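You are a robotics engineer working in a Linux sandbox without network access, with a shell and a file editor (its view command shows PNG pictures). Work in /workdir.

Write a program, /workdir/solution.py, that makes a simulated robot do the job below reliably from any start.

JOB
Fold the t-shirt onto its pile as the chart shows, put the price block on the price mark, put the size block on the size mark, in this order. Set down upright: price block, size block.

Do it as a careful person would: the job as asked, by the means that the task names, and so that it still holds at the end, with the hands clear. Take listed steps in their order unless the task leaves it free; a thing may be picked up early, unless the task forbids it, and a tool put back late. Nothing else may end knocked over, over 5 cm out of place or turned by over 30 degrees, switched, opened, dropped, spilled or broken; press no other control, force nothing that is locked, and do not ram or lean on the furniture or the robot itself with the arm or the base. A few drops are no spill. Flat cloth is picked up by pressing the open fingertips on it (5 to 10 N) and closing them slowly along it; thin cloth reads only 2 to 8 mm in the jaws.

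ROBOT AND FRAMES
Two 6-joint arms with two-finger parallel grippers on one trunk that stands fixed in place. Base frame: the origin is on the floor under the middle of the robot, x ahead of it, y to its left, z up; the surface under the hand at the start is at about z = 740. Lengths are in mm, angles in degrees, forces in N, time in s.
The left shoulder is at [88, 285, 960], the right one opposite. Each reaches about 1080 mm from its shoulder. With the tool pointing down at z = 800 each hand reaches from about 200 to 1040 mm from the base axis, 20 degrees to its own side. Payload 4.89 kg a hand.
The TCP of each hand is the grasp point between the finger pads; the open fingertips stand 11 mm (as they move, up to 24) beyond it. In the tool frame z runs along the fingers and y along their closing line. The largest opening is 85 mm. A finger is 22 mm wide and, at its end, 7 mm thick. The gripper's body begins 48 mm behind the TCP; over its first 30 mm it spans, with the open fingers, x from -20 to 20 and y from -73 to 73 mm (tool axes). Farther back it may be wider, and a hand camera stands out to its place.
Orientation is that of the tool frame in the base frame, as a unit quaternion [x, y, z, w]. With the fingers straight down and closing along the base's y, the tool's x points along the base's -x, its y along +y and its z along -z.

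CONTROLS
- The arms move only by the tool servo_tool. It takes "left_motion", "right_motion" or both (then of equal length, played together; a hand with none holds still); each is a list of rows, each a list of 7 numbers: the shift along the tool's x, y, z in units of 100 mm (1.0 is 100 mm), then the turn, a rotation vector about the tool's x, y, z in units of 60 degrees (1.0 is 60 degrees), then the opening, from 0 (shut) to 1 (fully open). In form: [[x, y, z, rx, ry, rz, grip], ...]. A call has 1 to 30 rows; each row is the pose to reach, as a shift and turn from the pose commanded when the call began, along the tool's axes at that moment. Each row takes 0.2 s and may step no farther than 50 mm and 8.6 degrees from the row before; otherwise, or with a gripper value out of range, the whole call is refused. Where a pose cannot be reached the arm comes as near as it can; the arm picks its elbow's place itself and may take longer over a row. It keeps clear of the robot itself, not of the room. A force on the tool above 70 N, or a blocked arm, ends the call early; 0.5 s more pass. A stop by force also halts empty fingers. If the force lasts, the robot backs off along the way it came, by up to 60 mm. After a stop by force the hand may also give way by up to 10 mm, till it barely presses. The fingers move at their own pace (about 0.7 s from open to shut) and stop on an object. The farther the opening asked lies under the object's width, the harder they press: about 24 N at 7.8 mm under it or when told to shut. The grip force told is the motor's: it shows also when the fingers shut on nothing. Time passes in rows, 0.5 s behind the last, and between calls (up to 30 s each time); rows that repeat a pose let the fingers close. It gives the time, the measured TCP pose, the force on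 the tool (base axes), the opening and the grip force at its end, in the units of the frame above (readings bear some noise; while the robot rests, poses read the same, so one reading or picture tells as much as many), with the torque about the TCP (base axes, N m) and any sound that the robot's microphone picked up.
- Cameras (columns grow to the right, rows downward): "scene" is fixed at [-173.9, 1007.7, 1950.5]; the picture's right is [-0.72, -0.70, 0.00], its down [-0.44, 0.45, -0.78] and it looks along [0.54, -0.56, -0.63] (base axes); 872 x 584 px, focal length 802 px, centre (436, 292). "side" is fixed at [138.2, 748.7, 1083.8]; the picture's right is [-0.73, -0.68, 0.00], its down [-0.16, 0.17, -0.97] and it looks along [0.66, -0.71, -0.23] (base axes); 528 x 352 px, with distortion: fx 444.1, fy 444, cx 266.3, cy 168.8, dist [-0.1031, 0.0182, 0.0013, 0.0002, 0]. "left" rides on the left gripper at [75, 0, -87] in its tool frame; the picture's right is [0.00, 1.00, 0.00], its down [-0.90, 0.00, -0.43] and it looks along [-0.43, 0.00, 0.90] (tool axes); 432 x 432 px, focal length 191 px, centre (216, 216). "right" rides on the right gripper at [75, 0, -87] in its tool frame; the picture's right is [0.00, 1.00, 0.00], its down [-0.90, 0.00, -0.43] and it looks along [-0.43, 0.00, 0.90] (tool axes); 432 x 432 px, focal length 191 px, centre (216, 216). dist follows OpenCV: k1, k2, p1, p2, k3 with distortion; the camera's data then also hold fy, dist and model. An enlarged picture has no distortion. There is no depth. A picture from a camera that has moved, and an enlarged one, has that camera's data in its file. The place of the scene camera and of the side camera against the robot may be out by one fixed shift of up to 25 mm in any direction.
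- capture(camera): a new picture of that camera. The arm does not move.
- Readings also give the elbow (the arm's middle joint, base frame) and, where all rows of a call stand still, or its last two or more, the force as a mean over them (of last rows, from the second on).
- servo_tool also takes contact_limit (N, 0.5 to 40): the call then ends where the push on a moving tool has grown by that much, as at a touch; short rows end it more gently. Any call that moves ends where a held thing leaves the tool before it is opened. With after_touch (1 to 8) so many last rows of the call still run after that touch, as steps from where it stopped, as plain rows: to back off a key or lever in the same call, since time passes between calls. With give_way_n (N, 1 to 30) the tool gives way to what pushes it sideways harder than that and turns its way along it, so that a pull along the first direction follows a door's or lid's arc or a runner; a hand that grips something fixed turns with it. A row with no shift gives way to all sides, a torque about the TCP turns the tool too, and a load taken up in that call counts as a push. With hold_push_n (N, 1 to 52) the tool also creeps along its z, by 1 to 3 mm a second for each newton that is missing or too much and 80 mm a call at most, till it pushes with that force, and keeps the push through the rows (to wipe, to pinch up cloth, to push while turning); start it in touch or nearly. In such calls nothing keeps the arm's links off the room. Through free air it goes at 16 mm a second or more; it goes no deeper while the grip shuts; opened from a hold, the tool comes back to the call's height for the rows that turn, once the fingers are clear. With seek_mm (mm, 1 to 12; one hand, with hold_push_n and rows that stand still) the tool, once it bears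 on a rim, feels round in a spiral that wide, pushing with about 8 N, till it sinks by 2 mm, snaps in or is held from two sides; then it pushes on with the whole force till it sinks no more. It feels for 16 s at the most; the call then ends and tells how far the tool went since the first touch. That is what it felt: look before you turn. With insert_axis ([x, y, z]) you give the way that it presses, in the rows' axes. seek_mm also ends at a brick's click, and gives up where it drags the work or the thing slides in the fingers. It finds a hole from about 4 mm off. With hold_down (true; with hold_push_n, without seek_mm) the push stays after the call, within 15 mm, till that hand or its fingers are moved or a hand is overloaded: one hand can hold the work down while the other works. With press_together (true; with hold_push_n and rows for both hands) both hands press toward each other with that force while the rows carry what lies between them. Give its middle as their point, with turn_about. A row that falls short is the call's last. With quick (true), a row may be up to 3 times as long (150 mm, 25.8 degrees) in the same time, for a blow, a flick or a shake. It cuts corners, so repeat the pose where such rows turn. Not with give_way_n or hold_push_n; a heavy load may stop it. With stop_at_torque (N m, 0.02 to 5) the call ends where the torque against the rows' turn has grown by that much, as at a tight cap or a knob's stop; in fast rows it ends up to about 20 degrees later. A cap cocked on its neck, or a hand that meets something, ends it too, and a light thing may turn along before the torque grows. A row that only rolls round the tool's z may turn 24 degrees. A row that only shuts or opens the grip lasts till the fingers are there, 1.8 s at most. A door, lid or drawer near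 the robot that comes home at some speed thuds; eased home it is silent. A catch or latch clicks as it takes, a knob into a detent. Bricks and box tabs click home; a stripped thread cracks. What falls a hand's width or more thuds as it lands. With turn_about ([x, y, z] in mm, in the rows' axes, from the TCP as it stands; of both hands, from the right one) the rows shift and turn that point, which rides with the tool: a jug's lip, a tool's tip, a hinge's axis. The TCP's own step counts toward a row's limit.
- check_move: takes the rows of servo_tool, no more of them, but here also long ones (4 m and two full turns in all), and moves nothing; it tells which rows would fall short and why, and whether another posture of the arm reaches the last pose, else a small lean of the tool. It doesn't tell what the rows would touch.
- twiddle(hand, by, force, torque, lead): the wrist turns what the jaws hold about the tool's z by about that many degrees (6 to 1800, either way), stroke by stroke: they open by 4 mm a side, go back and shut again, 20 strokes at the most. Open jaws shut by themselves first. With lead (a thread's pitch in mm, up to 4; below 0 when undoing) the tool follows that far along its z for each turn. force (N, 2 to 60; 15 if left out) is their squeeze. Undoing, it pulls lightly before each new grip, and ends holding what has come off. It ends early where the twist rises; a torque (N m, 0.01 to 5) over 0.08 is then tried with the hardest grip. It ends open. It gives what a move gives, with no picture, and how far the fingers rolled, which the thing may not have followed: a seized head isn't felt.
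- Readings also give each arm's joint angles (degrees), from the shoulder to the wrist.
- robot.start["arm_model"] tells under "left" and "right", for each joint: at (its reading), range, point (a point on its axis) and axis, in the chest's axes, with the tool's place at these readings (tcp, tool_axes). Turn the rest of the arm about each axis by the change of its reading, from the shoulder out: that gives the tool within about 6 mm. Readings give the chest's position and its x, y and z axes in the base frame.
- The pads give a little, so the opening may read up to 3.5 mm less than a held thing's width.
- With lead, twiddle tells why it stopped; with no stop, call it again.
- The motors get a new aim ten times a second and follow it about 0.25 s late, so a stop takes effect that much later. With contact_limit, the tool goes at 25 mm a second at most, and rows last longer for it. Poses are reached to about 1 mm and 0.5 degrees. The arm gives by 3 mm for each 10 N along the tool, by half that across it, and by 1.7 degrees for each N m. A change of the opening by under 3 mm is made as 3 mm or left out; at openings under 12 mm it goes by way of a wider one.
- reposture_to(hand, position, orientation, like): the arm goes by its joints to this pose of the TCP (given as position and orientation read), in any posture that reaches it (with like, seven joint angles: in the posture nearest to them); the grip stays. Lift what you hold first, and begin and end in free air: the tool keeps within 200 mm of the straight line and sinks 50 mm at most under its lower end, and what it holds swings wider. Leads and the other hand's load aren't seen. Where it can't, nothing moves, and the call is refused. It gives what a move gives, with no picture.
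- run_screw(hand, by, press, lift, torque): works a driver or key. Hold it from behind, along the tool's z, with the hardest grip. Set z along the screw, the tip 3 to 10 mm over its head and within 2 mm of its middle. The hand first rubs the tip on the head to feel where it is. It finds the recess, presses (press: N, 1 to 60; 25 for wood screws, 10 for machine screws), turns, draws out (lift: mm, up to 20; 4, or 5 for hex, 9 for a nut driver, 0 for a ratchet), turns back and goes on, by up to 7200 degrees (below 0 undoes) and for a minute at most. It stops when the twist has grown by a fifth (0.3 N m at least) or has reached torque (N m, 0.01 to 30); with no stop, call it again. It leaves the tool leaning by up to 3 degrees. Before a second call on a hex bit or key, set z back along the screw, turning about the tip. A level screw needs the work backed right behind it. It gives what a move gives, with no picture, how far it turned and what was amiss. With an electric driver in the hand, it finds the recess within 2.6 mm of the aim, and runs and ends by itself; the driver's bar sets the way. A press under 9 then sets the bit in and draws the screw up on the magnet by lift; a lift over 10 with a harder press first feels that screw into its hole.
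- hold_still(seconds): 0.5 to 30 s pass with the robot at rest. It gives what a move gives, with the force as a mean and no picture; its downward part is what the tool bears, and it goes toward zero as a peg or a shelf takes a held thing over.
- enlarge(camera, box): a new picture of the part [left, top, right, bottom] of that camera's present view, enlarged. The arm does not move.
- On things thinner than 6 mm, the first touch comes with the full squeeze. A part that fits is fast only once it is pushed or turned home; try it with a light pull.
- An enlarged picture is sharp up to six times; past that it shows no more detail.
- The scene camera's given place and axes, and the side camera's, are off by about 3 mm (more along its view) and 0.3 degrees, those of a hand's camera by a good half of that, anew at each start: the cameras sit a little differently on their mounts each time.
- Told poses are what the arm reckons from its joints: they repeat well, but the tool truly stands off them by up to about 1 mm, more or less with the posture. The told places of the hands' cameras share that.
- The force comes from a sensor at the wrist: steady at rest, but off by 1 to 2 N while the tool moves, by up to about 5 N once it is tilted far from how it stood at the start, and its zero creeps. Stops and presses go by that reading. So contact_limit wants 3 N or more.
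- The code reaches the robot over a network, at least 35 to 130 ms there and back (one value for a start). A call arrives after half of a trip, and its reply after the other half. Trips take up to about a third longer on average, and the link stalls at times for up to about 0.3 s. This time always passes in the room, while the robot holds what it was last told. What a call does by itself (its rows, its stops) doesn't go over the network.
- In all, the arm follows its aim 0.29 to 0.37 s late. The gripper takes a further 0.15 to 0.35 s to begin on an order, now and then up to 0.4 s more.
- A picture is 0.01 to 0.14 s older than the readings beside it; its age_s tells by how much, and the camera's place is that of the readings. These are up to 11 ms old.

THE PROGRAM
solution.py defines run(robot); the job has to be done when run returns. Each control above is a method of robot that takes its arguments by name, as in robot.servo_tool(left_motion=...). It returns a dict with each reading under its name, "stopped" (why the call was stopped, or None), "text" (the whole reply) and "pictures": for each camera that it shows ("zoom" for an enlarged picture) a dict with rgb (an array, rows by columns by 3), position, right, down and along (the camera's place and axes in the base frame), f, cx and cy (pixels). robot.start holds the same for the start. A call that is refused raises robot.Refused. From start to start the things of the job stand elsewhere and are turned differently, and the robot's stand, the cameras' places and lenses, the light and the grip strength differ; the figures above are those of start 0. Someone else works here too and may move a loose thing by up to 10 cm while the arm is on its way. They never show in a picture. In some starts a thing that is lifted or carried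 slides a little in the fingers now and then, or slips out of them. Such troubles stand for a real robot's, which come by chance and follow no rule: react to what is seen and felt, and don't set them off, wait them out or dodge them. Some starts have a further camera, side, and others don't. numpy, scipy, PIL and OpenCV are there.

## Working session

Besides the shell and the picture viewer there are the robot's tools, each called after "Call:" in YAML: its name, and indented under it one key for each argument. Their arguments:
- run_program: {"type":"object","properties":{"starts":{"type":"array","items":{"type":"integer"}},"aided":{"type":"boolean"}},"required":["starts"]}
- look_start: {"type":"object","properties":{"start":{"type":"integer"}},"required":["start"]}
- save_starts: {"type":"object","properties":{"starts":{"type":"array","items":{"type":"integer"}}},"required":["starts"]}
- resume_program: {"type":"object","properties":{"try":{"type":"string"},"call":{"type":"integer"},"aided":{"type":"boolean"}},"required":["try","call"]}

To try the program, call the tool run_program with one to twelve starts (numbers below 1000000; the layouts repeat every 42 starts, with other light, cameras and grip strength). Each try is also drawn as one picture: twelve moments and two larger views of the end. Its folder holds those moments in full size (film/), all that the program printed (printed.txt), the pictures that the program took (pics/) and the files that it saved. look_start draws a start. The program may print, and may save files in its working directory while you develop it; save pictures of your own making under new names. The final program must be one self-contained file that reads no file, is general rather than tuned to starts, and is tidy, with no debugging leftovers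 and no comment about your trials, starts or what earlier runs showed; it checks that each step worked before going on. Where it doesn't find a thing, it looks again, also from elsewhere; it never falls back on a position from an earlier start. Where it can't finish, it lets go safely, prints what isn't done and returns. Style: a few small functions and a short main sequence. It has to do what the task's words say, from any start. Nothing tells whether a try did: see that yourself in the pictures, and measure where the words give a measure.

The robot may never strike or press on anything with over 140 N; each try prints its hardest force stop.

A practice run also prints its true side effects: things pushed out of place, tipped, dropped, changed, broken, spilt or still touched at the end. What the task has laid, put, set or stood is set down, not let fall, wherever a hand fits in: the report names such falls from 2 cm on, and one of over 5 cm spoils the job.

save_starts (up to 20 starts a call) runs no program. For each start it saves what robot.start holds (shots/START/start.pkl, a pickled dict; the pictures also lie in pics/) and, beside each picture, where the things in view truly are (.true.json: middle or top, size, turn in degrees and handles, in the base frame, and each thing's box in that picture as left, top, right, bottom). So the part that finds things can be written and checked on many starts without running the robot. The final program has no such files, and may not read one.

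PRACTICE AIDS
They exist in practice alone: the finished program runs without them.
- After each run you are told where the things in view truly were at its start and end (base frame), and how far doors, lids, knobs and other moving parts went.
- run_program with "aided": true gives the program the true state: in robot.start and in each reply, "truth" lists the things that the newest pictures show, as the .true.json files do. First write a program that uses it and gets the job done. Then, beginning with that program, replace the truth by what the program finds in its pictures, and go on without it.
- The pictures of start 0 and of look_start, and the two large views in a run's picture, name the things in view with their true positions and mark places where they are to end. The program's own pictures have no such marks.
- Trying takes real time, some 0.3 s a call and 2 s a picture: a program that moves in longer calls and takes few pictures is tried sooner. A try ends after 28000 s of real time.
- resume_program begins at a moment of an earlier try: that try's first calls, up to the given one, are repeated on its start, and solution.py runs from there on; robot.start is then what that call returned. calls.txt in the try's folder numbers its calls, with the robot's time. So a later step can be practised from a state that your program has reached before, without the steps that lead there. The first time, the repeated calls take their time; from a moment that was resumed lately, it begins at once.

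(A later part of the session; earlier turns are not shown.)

View /workdir/runs/002_start0/pics/001_zoom.png

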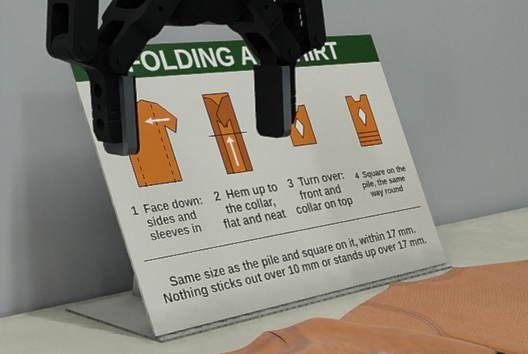

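View /workdir/runs/002_start0/pics/002_zoom.png

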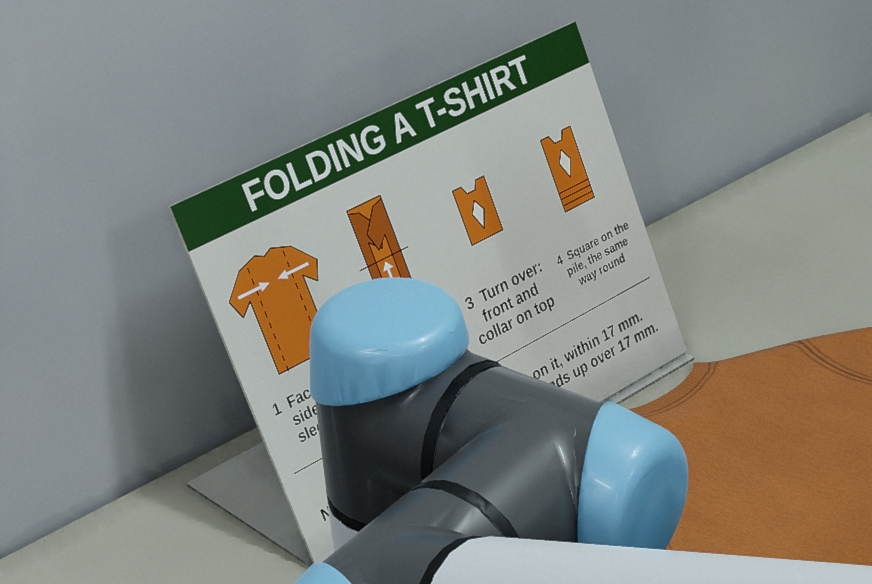

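View /workdir/runs/002_start0/pics/003_zoom.png

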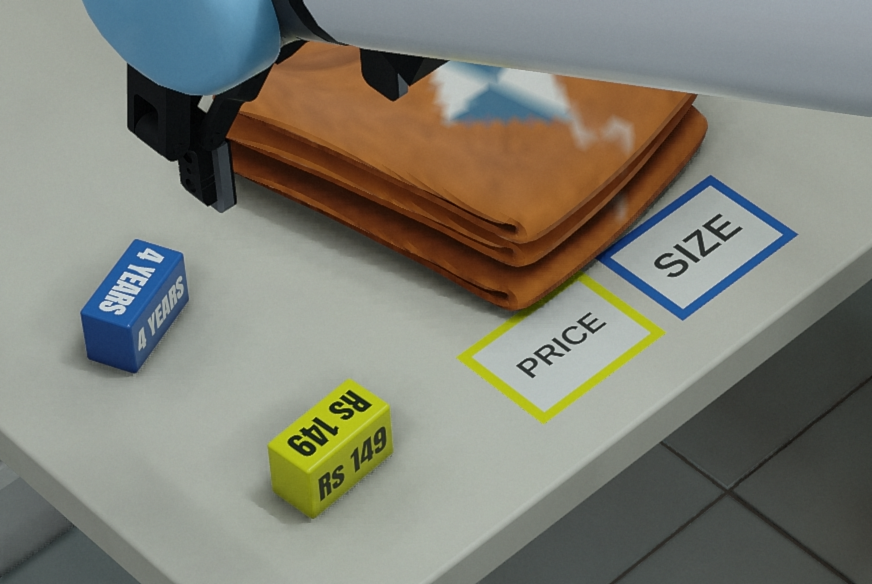

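View /workdir/runs/002_start0/pics/004_zoom.png

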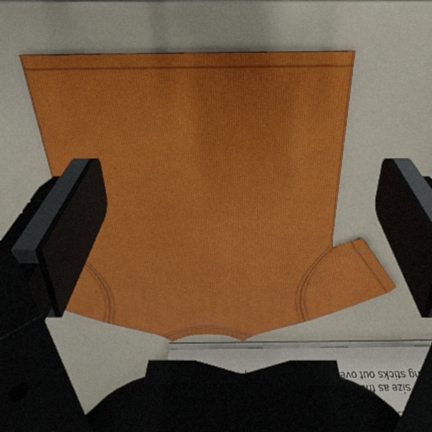

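```bash
cd /workdir; mkdir -p dev; cat > dev/overview.py <<'E'
import pickle, json, numpy as np, cv2
for s in range(26):
    d=pickle.load(open(f'shots/{s}/start.pkl','rb'))
    T={}
    for c in d['pictures']:
        for i,t in enumerate(json.load(open(f'shots/{s}/pics/000_{c}.true.json'))['things']):
            T[(t['name'],tuple(t.get('centre',t.get('top'))))]=t
    print('==',s,list(d['pictures']), d['left_position'], d['right_position'], d['chest position'],d['chest axes'][0])
    for k,t in T.items():
        if 'own_corners' in t:
            c=np.array(t['own_corners'])
            print('  ',t['name'],t['centre'],'hemw',np.linalg.norm(c[0]-c[1]).round(),'span',np.linalg.norm(c[2]-c[3]).round(),'len',np.linalg.norm((c[0]+c[1])/2-t['neck']).round(),'ang',np.degrees(np.arctan2(*(np.array(t['neck'])-(c[0]+c[1])/2)[[1,0]])).round(1),'neck',t['neck'], t['top_z'])
        else: print('  ',t['name'],k[1],t['size'],t['yaw'],t.get('foot_top_z'))
for g in range(0,26,9):
    ims=[cv2.resize(cv2.imread(f'shots/{s}/pics/000_scene.png'),(654,438)) for s in range(g,min(g+9,26))]
    for i,im in enumerate(ims): cv2.putText(im,str(g+i),(5,25),0,1,(0,0,255),2)
    while len(ims)<9: ims.append(ims[0]*0)
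    cv2.imwrite(f'dev/ov{g}.png',np.vstack([np.hstack(ims[i*3:i*3+3]) for i in range(3)]))
E
python3 dev/overview.py
```

```text
== 0 ['scene', 'right', 'left', 'side'] [624.7, 401.9, 1010.9] [582.5, -173.9, 1022.8] [0.0, -0.1, 960.1] [1.0, -0.0004, 0.0]
   orange t-shirt [866.0, -223.0, 742.0] hemw 333.0 span 504.0 len 435.0 ang 0.7 neck [1069.0, -221.0, 742.0] 748.0
   price block (665.0, 371.0, 757.0) [55.0, 28.0, 34.0] 94.0 [740.0, 774.0]
   price mark (647.0, 240.0, 740.0) [84.0, 62.0] -90.0 None
   size block (803.0, 378.0, 757.0) [55.0, 28.0, 34.0] 112.0 [740.0, 774.0]
   size mark (647.0, 145.0, 740.0) [84.0, 62.0] -90.0 None
   folded orange t-shirt (790.0, 176.0, 792.0) [189.0, 229.0, 21.0] -79.0 [782.0, 802.0]
   folded orange t-shirt (801.0, 182.0, 771.0) [189.0, 229.0, 21.0] -78.0 [758.0, 783.0]
   folded orange t-shirt (795.0, 186.0, 750.0) [189.0, 229.0, 21.0] -80.0 [738.0, 762.0]
== 1 ['scene', 'right', 'left', 'side'] [618.5, 447.6, 1075.6] [694.4, -182.1, 985.0] [0.1, 0.1, 959.9] [1.0, -0.0004, 0.0]
   orange t-shirt [849.0, -193.0, 742.0] hemw 333.0 span 506.0 len 435.0 ang 2.8 neck [1052.0, -183.0, 742.0] 748.0
   price block (663.0, 409.0, 757.0) [55.0, 28.0, 34.0] 63.0 [740.0, 774.0]
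   price mark (647.0, 290.0, 740.0) [84.0, 62.0] -90.0 None
   size block (752.0, 449.0, 757.0) [55.0, 28.0, 34.0] -152.0 [740.0, 774.0]
   size mark (647.0, 195.0, 740.0) [84.0, 62.0] -90.0 None
   folded orange t-shirt (847.0, 211.0, 792.0) [189.0, 229.0, 21.0] -86.0 [782.0, 802.0]
== 2 ['scene', 'right', 'left', 'side'] [646.4, 297.3, 975.9] [624.6, -300.9, 987.9] [0.0, -0.0, 959.9] [1.0, -0.0004, 0.0]
   orange t-shirt [867.0, -300.0, 742.0] hemw 333.0 span 505.0 len 435.0 ang -0.5 neck [1070.0, -302.0, 742.0] 748.0
   price block (702.0, 196.0, 757.0) [55.0, 28.0, 34.0] -77.0 [740.0, 774.0]
   price mark (647.0, 140.0, 740.0) [84.0, 62.0] -90.0 None
   size block (765.0, 307.0, 757.0) [55.0, 28.0, 34.0] 42.0 [740.0, 774.0]
   size mark (647.0, 45.0, 740.0) [84.0, 62.0] -90.0 None
   folded orange t-shirt (878.0, 70.0, 792.0) [189.0, 229.0, 21.0] -89.0 [782.0, 802.0]
   folded orange t-shirt (891.0, 70.0, 771.0) [189.0, 229.0, 21.0] -88.0 [758.0, 783.0]
   folded orange t-shirt (882.0, 73.0, 750.0) [189.0, 229.0, 21.0] -91.0 [738.0, 762.0]
== 3 ['scene', 'right', 'left', 'side'] [547.3, 232.9, 1062.7] [629.0, -178.1, 1054.3] [0.1, -0.1, 960.1] [1.0, -0.0004, 0.0]
   orange t-shirt [835.0, -262.0, 742.0] hemw 333.0 span 505.0 len 434.0 ang 1.4 neck [1038.0, -257.0, 742.0] 748.0
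   price block (794.0, 312.0, 757.0) [55.0, 28.0, 34.0] 150.0 [740.0, 774.0]
   price mark (647.0, 190.0, 740.0) [84.0, 62.0] -90.0 None
   size block (657.0, 362.0, 757.0) [55.0, 28.0, 34.0] 30.0 [740.0, 774.0]
   size mark (647.0, 95.0, 740.0) [84.0, 62.0] -90.0 None
   folded orange t-shirt (827.0, 129.0, 792.0) [189.0, 229.0, 21.0] -86.0 [782.0, 802.0]
   folded orange t-shirt (840.0, 131.0, 771.0) [189.0, 229.0, 21.0] -85.0 [758.0, 783.0]
   folded orange t-shirt (834.0, 134.0, 750.0) [189.0, 229.0, 21.0] -88.0 [738.0, 762.0]
== 4 ['scene', 'right', 'left', 'side'] [627.0, 366.8, 1019.5] [684.5, -285.2, 1058.4] [-0.0, 0.0, 960.0] [1.0, -0.0004, 0.0]
   orange t-shirt [897.0, -301.0, 742.0] hemw 333.0 span 504.0 len 435.0 ang 0.7 neck [1100.0, -299.0, 742.0] 748.0
   price block (694.0, 253.0, 757.0) [55.0, 28.0, 34.0] 39.0 [740.0, 774.0]
   price mark (697.0, 190.0, 740.0) [84.0, 62.0] -90.0 None
   size block (800.0, 339.0, 757.0) [55.0, 28.0, 34.0] -26.0 [740.0, 774.0]
   size mark (697.0, 95.0, 740.0) [84.0, 62.0] -90.0 None
   folded orange t-shirt (880.0, 131.0, 792.0) [189.0, 229.0, 21.0] -86.0 [782.0, 802.0]
   folded orange t-shirt (892.0, 134.0, 771.0) [189.0, 229.0, 21.0] -85.0 [758.0, 783.0]
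   folded orange t-shirt (886.0, 137.0, 750.0) [189.0, 229.0, 21.0] -88.0 [738.0, 762.0]
== 5 ['scene', 'right', 'left', 'side'] [539.4, 345.5, 1060.9] [699.8, -269.6, 972.6] [-0.1, 0.0, 960.0] [1.0, -0.0004, 0.0]
   orange t-shirt [856.0, -284.0, 742.0] hemw 333.0 span 504.0 len 435.0 ang 1.5 neck [1059.0, -279.0, 742.0] 749.0
   price block (878.0, 340.0, 757.0) [55.0, 28.0, 34.0] 94.0 [740.0, 774.0]
   price mark (647.0, 190.0, 740.0) [84.0, 62.0] -90.0 None
   size block (618.0, 264.0, 757.0) [55.0, 28.0, 34.0] -87.0 [740.0, 774.0]
   size mark (647.0, 95.0, 740.0) [84.0, 62.0] -90.0 None
   folded orange t-shirt (806.0, 144.0, 792.0) [189.0, 229.0, 21.0] -109.0 [782.0, 802.0]
   folded orange t-shirt (814.0, 137.0, 771.0) [189.0, 229.0, 21.0] -108.0 [758.0, 783.0]
== 6 ['scene', 'right', 'left', 'side'] [551.3, 344.7, 1011.9] [521.2, -206.3, 996.0] [-0.2, 0.0, 960.0] [1.0, -0.0004, 0.0]
   orange t-shirt [840.0, -281.0, 742.0] hemw 333.0 span 505.0 len 435.0 ang 2.6 neck [1043.0, -272.0, 742.0] 749.0
   price block (666.0, 284.0, 757.0) [55.0, 28.0, 34.0] -170.0 [740.0, 774.0]
   price mark (647.0, 190.0, 740.0) [84.0, 62.0] -90.0 None
   size block (775.0, 318.0, 757.0) [55.0, 28.0, 34.0] 53.0 [740.0, 774.0]
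   size mark (647.0, 95.0, 740.0) [84.0, 62.0] -90.0 None
   folded orange t-shirt (860.0, 139.0, 792.0) [189.0, 229.0, 21.0] -80.0 [782.0, 802.0]
   folded orange t-shirt (872.0, 144.0, 771.0) [189.0, 229.0, 21.0] -79.0 [758.0, 783.0]
== 7 ['scene', 'right', 'left', 'side'] [542.3, 306.6, 1031.1] [524.4, -199.3, 992.8] [0.0, -0.0, 960.0] [1.0, -0.0004, 0.0]
   orange t-shirt [850.0, -287.0, 742.0] hemw 333.0 span 505.0 len 435.0 ang -0.5 neck [1053.0, -289.0, 742.0] 748.0
   price block (843.0, 335.0, 757.0) [55.0, 28.0, 34.0] -28.0 [740.0, 774.0]
   price mark (647.0, 190.0, 740.0) [84.0, 62.0] -90.0 None
   size block (711.0, 329.0, 757.0) [55.0, 28.0, 34.0] -43.0 [740.0, 774.0]
   size mark (647.0, 95.0, 740.0) [84.0, 62.0] -90.0 None
   folded orange t-shirt (854.0, 158.0, 792.0) [189.0, 229.0, 21.0] -99.0 [782.0, 802.0]
   folded orange t-shirt (864.0, 149.0, 771.0) [189.0, 229.0, 21.0] -98.0 [758.0, 783.0]
   folded orange t-shirt (858.0, 154.0, 750.0) [189.0, 229.0, 21.0] -100.0 [738.0, 762.0]
== 8 ['scene', 'right', 'left', 'side'] [704.9, 394.0, 1009.1] [638.2, -177.8, 1051.4] [-0.1, -0.1, 960.0] [1.0, -0.0004, 0.0]
   orange t-shirt [850.0, -299.0, 742.0] hemw 333.0 span 504.0 len 435.0 ang -0.3 neck [1053.0, -301.0, 742.0] 748.0
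   price block (784.0, 301.0, 757.0) [55.0, 28.0, 34.0] -2.0 [740.0, 774.0]
   price mark (647.0, 190.0, 740.0) [84.0, 62.0] -90.0 None
   size block (871.0, 307.0, 757.0) [55.0, 28.0, 34.0] 172.0 [740.0, 774.0]
   size mark (647.0, 95.0, 740.0) [84.0, 62.0] -90.0 None
   folded orange t-shirt (801.0, 129.0, 792.0) [189.0, 229.0, 21.0] -64.0 [782.0, 802.0]
   folded orange t-shirt (811.0, 127.0, 771.0) [189.0, 229.0, 21.0] -63.0 [758.0, 783.0]
   folded orange t-shirt (803.0, 130.0, 750.0) [189.0, 229.0, 21.0] -66.0 [738.0, 762.0]
== 9 ['scene', 'right', 'left', 'side'] [606.9, 240.5, 1001.5] [696.0, -315.2, 975.3] [-0.0, -0.1, 960.0] [1.0, -0.0004, 0.0]
   orange t-shirt [848.0, -278.0, 742.0] hemw 333.0 span 505.0 len 435.0 ang -1.5 neck [1051.0, -284.0, 742.0] 748.0
   price block (643.0, 261.0, 757.0) [55.0, 28.0, 34.0] -13.0 [740.0, 774.0]
   price mark (647.0, 190.0, 740.0) [84.0, 62.0] -90.0 None
   size block (786.0, 299.0, 757.0) [55.0, 28.0, 34.0] -68.0 [740.0, 774.0]
   size mark (647.0, 95.0, 740.0) [84.0, 62.0] -90.0 None
   folded orange t-shirt (892.0, 118.0, 792.0) [189.0, 229.0, 21.0] -83.0 [782.0, 802.0]
   folded orange t-shirt (904.0, 123.0, 771.0) [189.0, 229.0, 21.0] -81.0 [758.0, 783.0]
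   folded orange t-shirt (897.0, 127.0, 750.0) [189.0, 229.0, 21.0] -84.0 [738.0, 762.0]
== 10 ['scene', 'right', 'left', 'side'] [715.3, 345.0, 974.3] [547.8, -119.6, 1032.4] [0.1, -0.1, 960.0] [1.0, -0.0004, 0.0]
   orange t-shirt [841.0, -305.0, 742.0] hemw 333.0 span 504.0 len 434.0 ang 4.2 neck [1043.0, -290.0, 742.0] 750.0
   price block (643.0, 336.0, 757.0) [55.0, 28.0, 34.0] 76.0 [740.0, 774.0]
   price mark (647.0, 190.0, 740.0) [84.0, 62.0] -90.0 None
   size block (837.0, 351.0, 757.0) [55.0, 28.0, 34.0] 108.0 [740.0, 774.0]
   size mark (647.0, 95.0, 740.0) [84.0, 62.0] -90.0 None
   folded orange t-shirt (761.0, 161.0, 792.0) [189.0, 229.0, 21.0] -93.0 [782.0, 802.0]
   folded orange t-shirt (772.0, 157.0, 771.0) [189.0, 229.0, 21.0] -92.0 [758.0, 783.0]
   folded orange t-shirt (765.0, 160.0, 750.0) [189.0, 229.0, 21.0] -95.0 [738.0, 762.0]
== 11 ['scene', 'right', 'left', 'side'] [506.4, 380.2, 1034.4] [550.9, -103.0, 1068.3] [-0.1, -0.2, 959.9] [1.0, -0.0004, 0.0]
   orange t-shirt [892.0, -188.0, 742.0] hemw 333.0 span 504.0 len 434.0 ang -4.0 neck [1094.0, -202.0, 742.0] 748.0
   price block (897.0, 373.0, 757.0) [55.0, 28.0, 34.0] -3.0 [740.0, 774.0]
   price mark (697.0, 290.0, 740.0) [84.0, 62.0] -90.0 None
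   size block (724.0, 364.0, 757.0) [55.0, 28.0, 34.0] 131.0 [740.0, 774.0]
   size mark (697.0, 195.0, 740.0) [84.0, 62.0] -90.0 None
   folded orange t-shirt (807.0, 197.0, 792.0) [189.0, 229.0, 21.0] -83.0 [782.0, 802.0]
   folded orange t-shirt (819.0, 202.0, 771.0) [189.0, 229.0, 21.0] -82.0 [758.0, 783.0]
== 12 ['scene', 'right', 'left', 'side'] [516.8, 322.1, 1017.3] [513.8, -224.0, 1058.8] [0.1, 0.1, 959.9] [1.0, -0.0004, 0.0]
   orange t-shirt [840.0, -269.0, 742.0] hemw 333.0 span 505.0 len 434.0 ang 4.0 neck [1042.0, -255.0, 742.0] 748.0
   price block (767.0, 283.0, 757.0) [55.0, 28.0, 34.0] -113.0 [740.0, 774.0]
   price mark (647.0, 190.0, 740.0) [84.0, 62.0] -90.0 None
   size block (885.0, 335.0, 757.0) [55.0, 28.0, 34.0] -173.0 [740.0, 774.0]
   size mark (647.0, 95.0, 740.0) [84.0, 62.0] -90.0 None
   folded orange t-shirt (795.0, 112.0, 792.0) [189.0, 229.0, 21.0] -84.0 [782.0, 802.0]
   folded orange t-shirt (808.0, 116.0, 771.0) [189.0, 229.0, 21.0] -83.0 [758.0, 783.0]
   folded orange t-shirt (801.0, 119.0, 750.0) [189.0, 229.0, 21.0] -86.0 [738.0, 762.0]
== 13 ['scene', 'right', 'left', 'side'] [500.7, 252.6, 1065.5] [522.3, -294.8, 975.3] [0.1, -0.0, 960.1] [1.0, 0.0, 0.0]
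   orange t-shirt [846.0, -416.0, 742.0] hemw 332.0 span 505.0 len 435.0 ang -3.0 neck [1049.0, -427.0, 742.0] 749.0
   price block (787.0, 254.0, 757.0) [55.0, 28.0, 34.0] 83.0 [740.0, 774.0]
   price mark (647.0, 90.0, 740.0) [84.0, 62.0] -90.0 None
   size block (718.0, 253.0, 757.0) [55.0, 28.0, 34.0] -154.0 [740.0, 774.0]
   size mark (647.0, -5.0, 740.0) [84.0, 62.0] -90.0 None
== 14 ['scene', 'right', 'left', 'side'] [581.8, 321.0, 1000.3] [551.3, -101.9, 990.7] [-0.0, 0.1, 960.2] [1.0, -0.0004, 0.0]
   orange t-shirt [819.0, -201.0, 742.0] hemw 333.0 span 505.0 len 435.0 ang 0.1 neck [1022.0, -201.0, 742.0] 748.0
   price block (757.0, 364.0, 757.0) [55.0, 28.0, 34.0] 46.0 [740.0, 774.0]
   price mark (647.0, 240.0, 740.0) [84.0, 62.0] -90.0 None
   size block (890.0, 334.0, 757.0) [55.0, 28.0, 34.0] 10.0 [740.0, 774.0]
   size mark (647.0, 145.0, 740.0) [84.0, 62.0] -90.0 None
   folded orange t-shirt (773.0, 166.0, 792.0) [189.0, 229.0, 21.0] -96.0 [782.0, 802.0]
   folded orange t-shirt (783.0, 160.0, 771.0) [189.0, 229.0, 21.0] -95.0 [758.0, 783.0]
   folded orange t-shirt (777.0, 164.0, 750.0) [189.0, 229.0, 21.0] -97.0 [738.0, 762.0]
== 15 ['scene', 'right', 'left', 'side'] [498.8, 366.3, 1062.9] [550.0, -108.4, 998.9] [0.0, 0.0, 960.2] [1.0, -0.0004, 0.0]
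   orange t-shirt [889.0, -279.0, 742.0] hemw 332.0 span 505.0 len 435.0 ang -4.8 neck [1091.0, -296.0, 742.0] 748.0
   price block (724.0, 400.0, 757.0) [55.0, 28.0, 34.0] 2.0 [740.0, 774.0]
   price mark (697.0, 240.0, 740.0) [84.0, 62.0] -90.0 None
   size block (914.0, 409.0, 757.0) [55.0, 28.0, 34.0] 70.0 [740.0, 774.0]
   size mark (697.0, 145.0, 740.0) [84.0, 62.0] -90.0 None
   folded orange t-shirt (837.0, 165.0, 792.0) [189.0, 229.0, 21.0] -75.0 [782.0, 802.0]
== 16 ['scene', 'right', 'left', 'side'] [362.9, 645.5, 1063.0] [593.0, -168.2, 984.8] [0.1, 0.1, 960.0] [1.0, -0.0004, 0.0]
   orange t-shirt [899.0, -292.0, 742.0] hemw 333.0 span 504.0 len 434.0 ang -4.4 neck [1101.0, -307.0, 742.0] 749.0
   price block (931.0, 351.0, 757.0) [55.0, 28.0, 34.0] -35.0 [740.0, 774.0]
   price mark (697.0, 190.0, 740.0) [84.0, 62.0] -90.0 None
   size block (777.0, 350.0, 757.0) [55.0, 28.0, 34.0] 58.0 [740.0, 774.0]
   size mark (697.0, 95.0, 740.0) [84.0, 62.0] -90.0 None
== 17 ['scene', 'right', 'left', 'side'] [545.8, 343.4, 1042.2] [575.6, -201.3, 1072.8] [0.0, 0.1, 960.1] [1.0, -0.0004, 0.0]
   orange t-shirt [850.0, -286.0, 742.0] hemw 333.0 span 504.0 len 435.0 ang 0.2 neck [1053.0, -286.0, 742.0] 749.0
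   price block (642.0, 363.0, 757.0) [55.0, 28.0, 34.0] 136.0 [740.0, 774.0]
   price mark (647.0, 190.0, 740.0) [84.0, 62.0] -90.0 None
   size block (828.0, 333.0, 757.0) [55.0, 28.0, 34.0] 49.0 [740.0, 774.0]
   size mark (647.0, 95.0, 740.0) [84.0, 62.0] -90.0 None
   folded orange t-shirt (766.0, 144.0, 792.0) [189.0, 229.0, 21.0] -68.0 [782.0, 802.0]
   folded orange t-shirt (777.0, 143.0, 771.0) [189.0, 229.0, 21.0] -67.0 [758.0, 783.0]
   folded orange t-shirt (769.0, 147.0, 750.0) [189.0, 229.0, 21.0] -69.0 [738.0, 762.0]
== 18 ['scene', 'right', 'left', 'side'] [577.4, 283.8, 1046.4] [674.6, -252.9, 1004.3] [0.2, -0.0, 960.0] [1.0, -0.0004, 0.0]
   orange t-shirt [849.0, -340.0, 742.0] hemw 333.0 span 505.0 len 434.0 ang -4.8 neck [1051.0, -357.0, 742.0] 748.0
   price block (823.0, 260.0, 757.0) [55.0, 28.0, 34.0] 152.0 [740.0, 774.0]
   price mark (647.0, 140.0, 740.0) [84.0, 62.0] -90.0 None
   size block (693.0, 284.0, 757.0) [55.0, 28.0, 34.0] -163.0 [740.0, 774.0]
   size mark (647.0, 45.0, 740.0) [84.0, 62.0] -90.0 None
   folded orange t-shirt (768.0, 84.0, 792.0) [189.0, 229.0, 21.0] -89.0 [782.0, 802.0]
   folded orange t-shirt (781.0, 84.0, 771.0) [189.0, 229.0, 21.0] -88.0 [758.0, 783.0]
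   folded orange t-shirt (773.0, 87.0, 750.0) [189.0, 229.0, 21.0] -91.0 [738.0, 762.0]
== 19 ['scene', 'right', 'left', 'side'] [511.2, 301.0, 1058.0] [656.8, -212.7, 1030.2] [-0.2, 0.0, 960.0] [1.0, -0.0004, 0.0]
   orange t-shirt [900.0, -289.0, 742.0] hemw 332.0 span 505.0 len 434.0 ang -3.2 neck [1102.0, -300.0, 742.0] 750.0
   price block (778.0, 309.0, 757.0) [55.0, 28.0, 34.0] 155.0 [740.0, 774.0]
   price mark (697.0, 190.0, 740.0) [84.0, 62.0] -90.0 None
   size block (945.0, 307.0, 757.0) [55.0, 28.0, 34.0] 119.0 [740.0, 774.0]
   size mark (697.0, 95.0, 740.0) [84.0, 62.0] -90.0 None
   folded orange t-shirt (805.0, 109.0, 792.0) [189.0, 229.0, 21.0] -90.0 [782.0, 802.0]
   folded orange t-shirt (818.0, 108.0, 771.0) [189.0, 229.0, 21.0] -89.0 [758.0, 783.0]
== 20 ['scene', 'right', 'left', 'side'] [588.3, 374.0, 1073.8] [545.2, -130.1, 1078.0] [0.0, -0.1, 959.9] [1.0, -0.0004, 0.0]
   orange t-shirt [844.0, -319.0, 742.0] hemw 333.0 span 505.0 len 435.0 ang 0.9 neck [1047.0, -316.0, 742.0] 748.0
   price block (713.0, 297.0, 757.0) [55.0, 28.0, 34.0] -11.0 [740.0, 774.0]
   price mark (647.0, 190.0, 740.0) [84.0, 62.0] -90.0 None
   size block (789.0, 307.0, 757.0) [55.0, 28.0, 34.0] 150.0 [740.0, 774.0]
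   size mark (647.0, 95.0, 740.0) [84.0, 62.0] -90.0 None
   folded orange t-shirt (811.0, 144.0, 792.0) [189.0, 229.0, 21.0] -88.0 [782.0, 802.0]
   folded orange t-shirt (824.0, 145.0, 771.0) [189.0, 229.0, 21.0] -87.0 [758.0, 783.0]
== 21 ['scene', 'right', 'left', 'side'] [367.7, 642.0, 990.6] [542.3, -141.4, 1075.3] [0.2, -0.1, 960.1] [1.0, -0.0004, 0.0]
   orange t-shirt [867.0, -327.0, 742.0] hemw 333.0 span 505.0 len 435.0 ang 0.1 neck [1070.0, -327.0, 742.0] 748.0
   price block (823.0, 294.0, 757.0) [55.0, 28.0, 34.0] -172.0 [740.0, 774.0]
   price mark (647.0, 190.0, 740.0) [84.0, 62.0] -90.0 None
   size block (727.0, 322.0, 757.0) [55.0, 28.0, 34.0] 132.0 [740.0, 774.0]
   size mark (647.0, 95.0, 740.0) [84.0, 62.0] -90.0 None
   folded orange t-shirt (763.0, 127.0, 792.0) [189.0, 229.0, 21.0] -104.0 [782.0, 802.0]
== 22 ['scene', 'right', 'left', 'side'] [622.9, 423.8, 1059.7] [545.4, -130.1, 1019.1] [-0.0, -0.0, 959.9] [1.0, -0.0004, 0.0]
   orange t-shirt [850.0, -316.0, 742.0] hemw 333.0 span 504.0 len 434.0 ang -4.4 neck [1052.0, -331.0, 742.0] 748.0
   price block (648.0, 353.0, 757.0) [55.0, 28.0, 34.0] -33.0 [740.0, 774.0]
   price mark (647.0, 190.0, 740.0) [84.0, 62.0] -90.0 None
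   size block (807.0, 363.0, 757.0) [55.0, 28.0, 34.0] -143.0 [740.0, 774.0]
   size mark (647.0, 95.0, 740.0) [84.0, 62.0] -90.0 None
   folded orange t-shirt (802.0, 150.0, 792.0) [189.0, 229.0, 21.0] -78.0 [782.0, 802.0]
   folded orange t-shirt (814.0, 155.0, 771.0) [189.0, 229.0, 21.0] -77.0 [758.0, 783.0]
   folded orange t-shirt (807.0, 160.0, 750.0) [189.0, 229.0, 21.0] -80.0 [738.0, 762.0]
== 23 ['scene', 'right', 'left', 'side'] [620.2, 328.3, 991.7] [600.2, -258.0, 995.2] [-0.1, -0.1, 960.2] [1.0, -0.0004, 0.0]
   orange t-shirt [845.0, -290.0, 742.0] hemw 334.0 span 505.0 len 434.0 ang -3.2 neck [1047.0, -301.0, 742.0] 748.0
   price block (650.0, 290.0, 757.0) [55.0, 28.0, 34.0] 154.0 [740.0, 774.0]
   price mark (647.0, 190.0, 740.0) [84.0, 62.0] -90.0 None
   size block (756.0, 345.0, 757.0) [55.0, 28.0, 34.0] -91.0 [740.0, 774.0]
   size mark (647.0, 95.0, 740.0) [84.0, 62.0] -90.0 None
   folded orange t-shirt (833.0, 136.0, 792.0) [189.0, 229.0, 21.0] -75.0 [782.0, 802.0]
   folded orange t-shirt (845.0, 139.0, 771.0) [189.0, 229.0, 21.0] -74.0 [758.0, 783.0]
   folded orange t-shirt (838.0, 145.0, 750.0) [189.0, 229.0, 21.0] -76.0 [738.0, 762.0]
== 24 ['scene', 'right', 'left', 'side'] [507.2, 331.6, 980.4] [611.2, -179.7, 985.2] [0.0, 0.1, 960.2] [1.0, -0.0004, 0.0]
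   orange t-shirt [846.0, -288.0, 742.0] hemw 333.0 span 505.0 len 435.0 ang 2.8 neck [1049.0, -278.0, 742.0] 748.0
   price block (645.0, 279.0, 757.0) [55.0, 28.0, 34.0] -133.0 [740.0, 774.0]
   price mark (647.0, 190.0, 740.0) [84.0, 62.0] -90.0 None
   size block (840.0, 340.0, 757.0) [55.0, 28.0, 34.0] -61.0 [740.0, 774.0]
   size mark (647.0, 95.0, 740.0) [84.0, 62.0] -90.0 None
   folded orange t-shirt (852.0, 165.0, 792.0) [189.0, 229.0, 21.0] -85.0 [782.0, 802.0]
   folded orange t-shirt (864.0, 168.0, 771.0) [189.0, 229.0, 21.0] -84.0 [758.0, 783.0]
   folded orange t-shirt (858.0, 171.0, 750.0) [189.0, 229.0, 21.0] -87.0 [738.0, 762.0]
== 25 ['scene', 'right', 'left', 'side'] [610.7, 255.4, 996.1] [555.4, -265.4, 991.0] [0.1, 0.0, 960.0] [1.0, -0.0004, 0.0]
   orange t-shirt [837.0, -364.0, 742.0] hemw 333.0 span 504.0 len 434.0 ang 4.2 neck [1039.0, -349.0, 742.0] 748.0
   price block (643.0, 263.0, 757.0) [55.0, 28.0, 34.0] -48.0 [740.0, 774.0]
   price mark (647.0, 90.0, 740.0) [84.0, 62.0] -90.0 None
   size block (732.0, 178.0, 757.0) [55.0, 28.0, 34.0] 91.0 [740.0, 774.0]
   size mark (647.0, -5.0, 740.0) [84.0, 62.0] -90.0 None
   folded orange t-shirt (796.0, 1.0, 792.0) [189.0, 229.0, 21.0] -87.0 [782.0, 802.0]
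   folded orange t-shirt (809.0, 3.0, 771.0) [189.0, 229.0, 21.0] -86.0 [758.0, 783.0]
   folded orange t-shirt (802.0, 6.0, 750.0) [189.0, 229.0, 21.0] -88.0 [738.0, 762.0]
```

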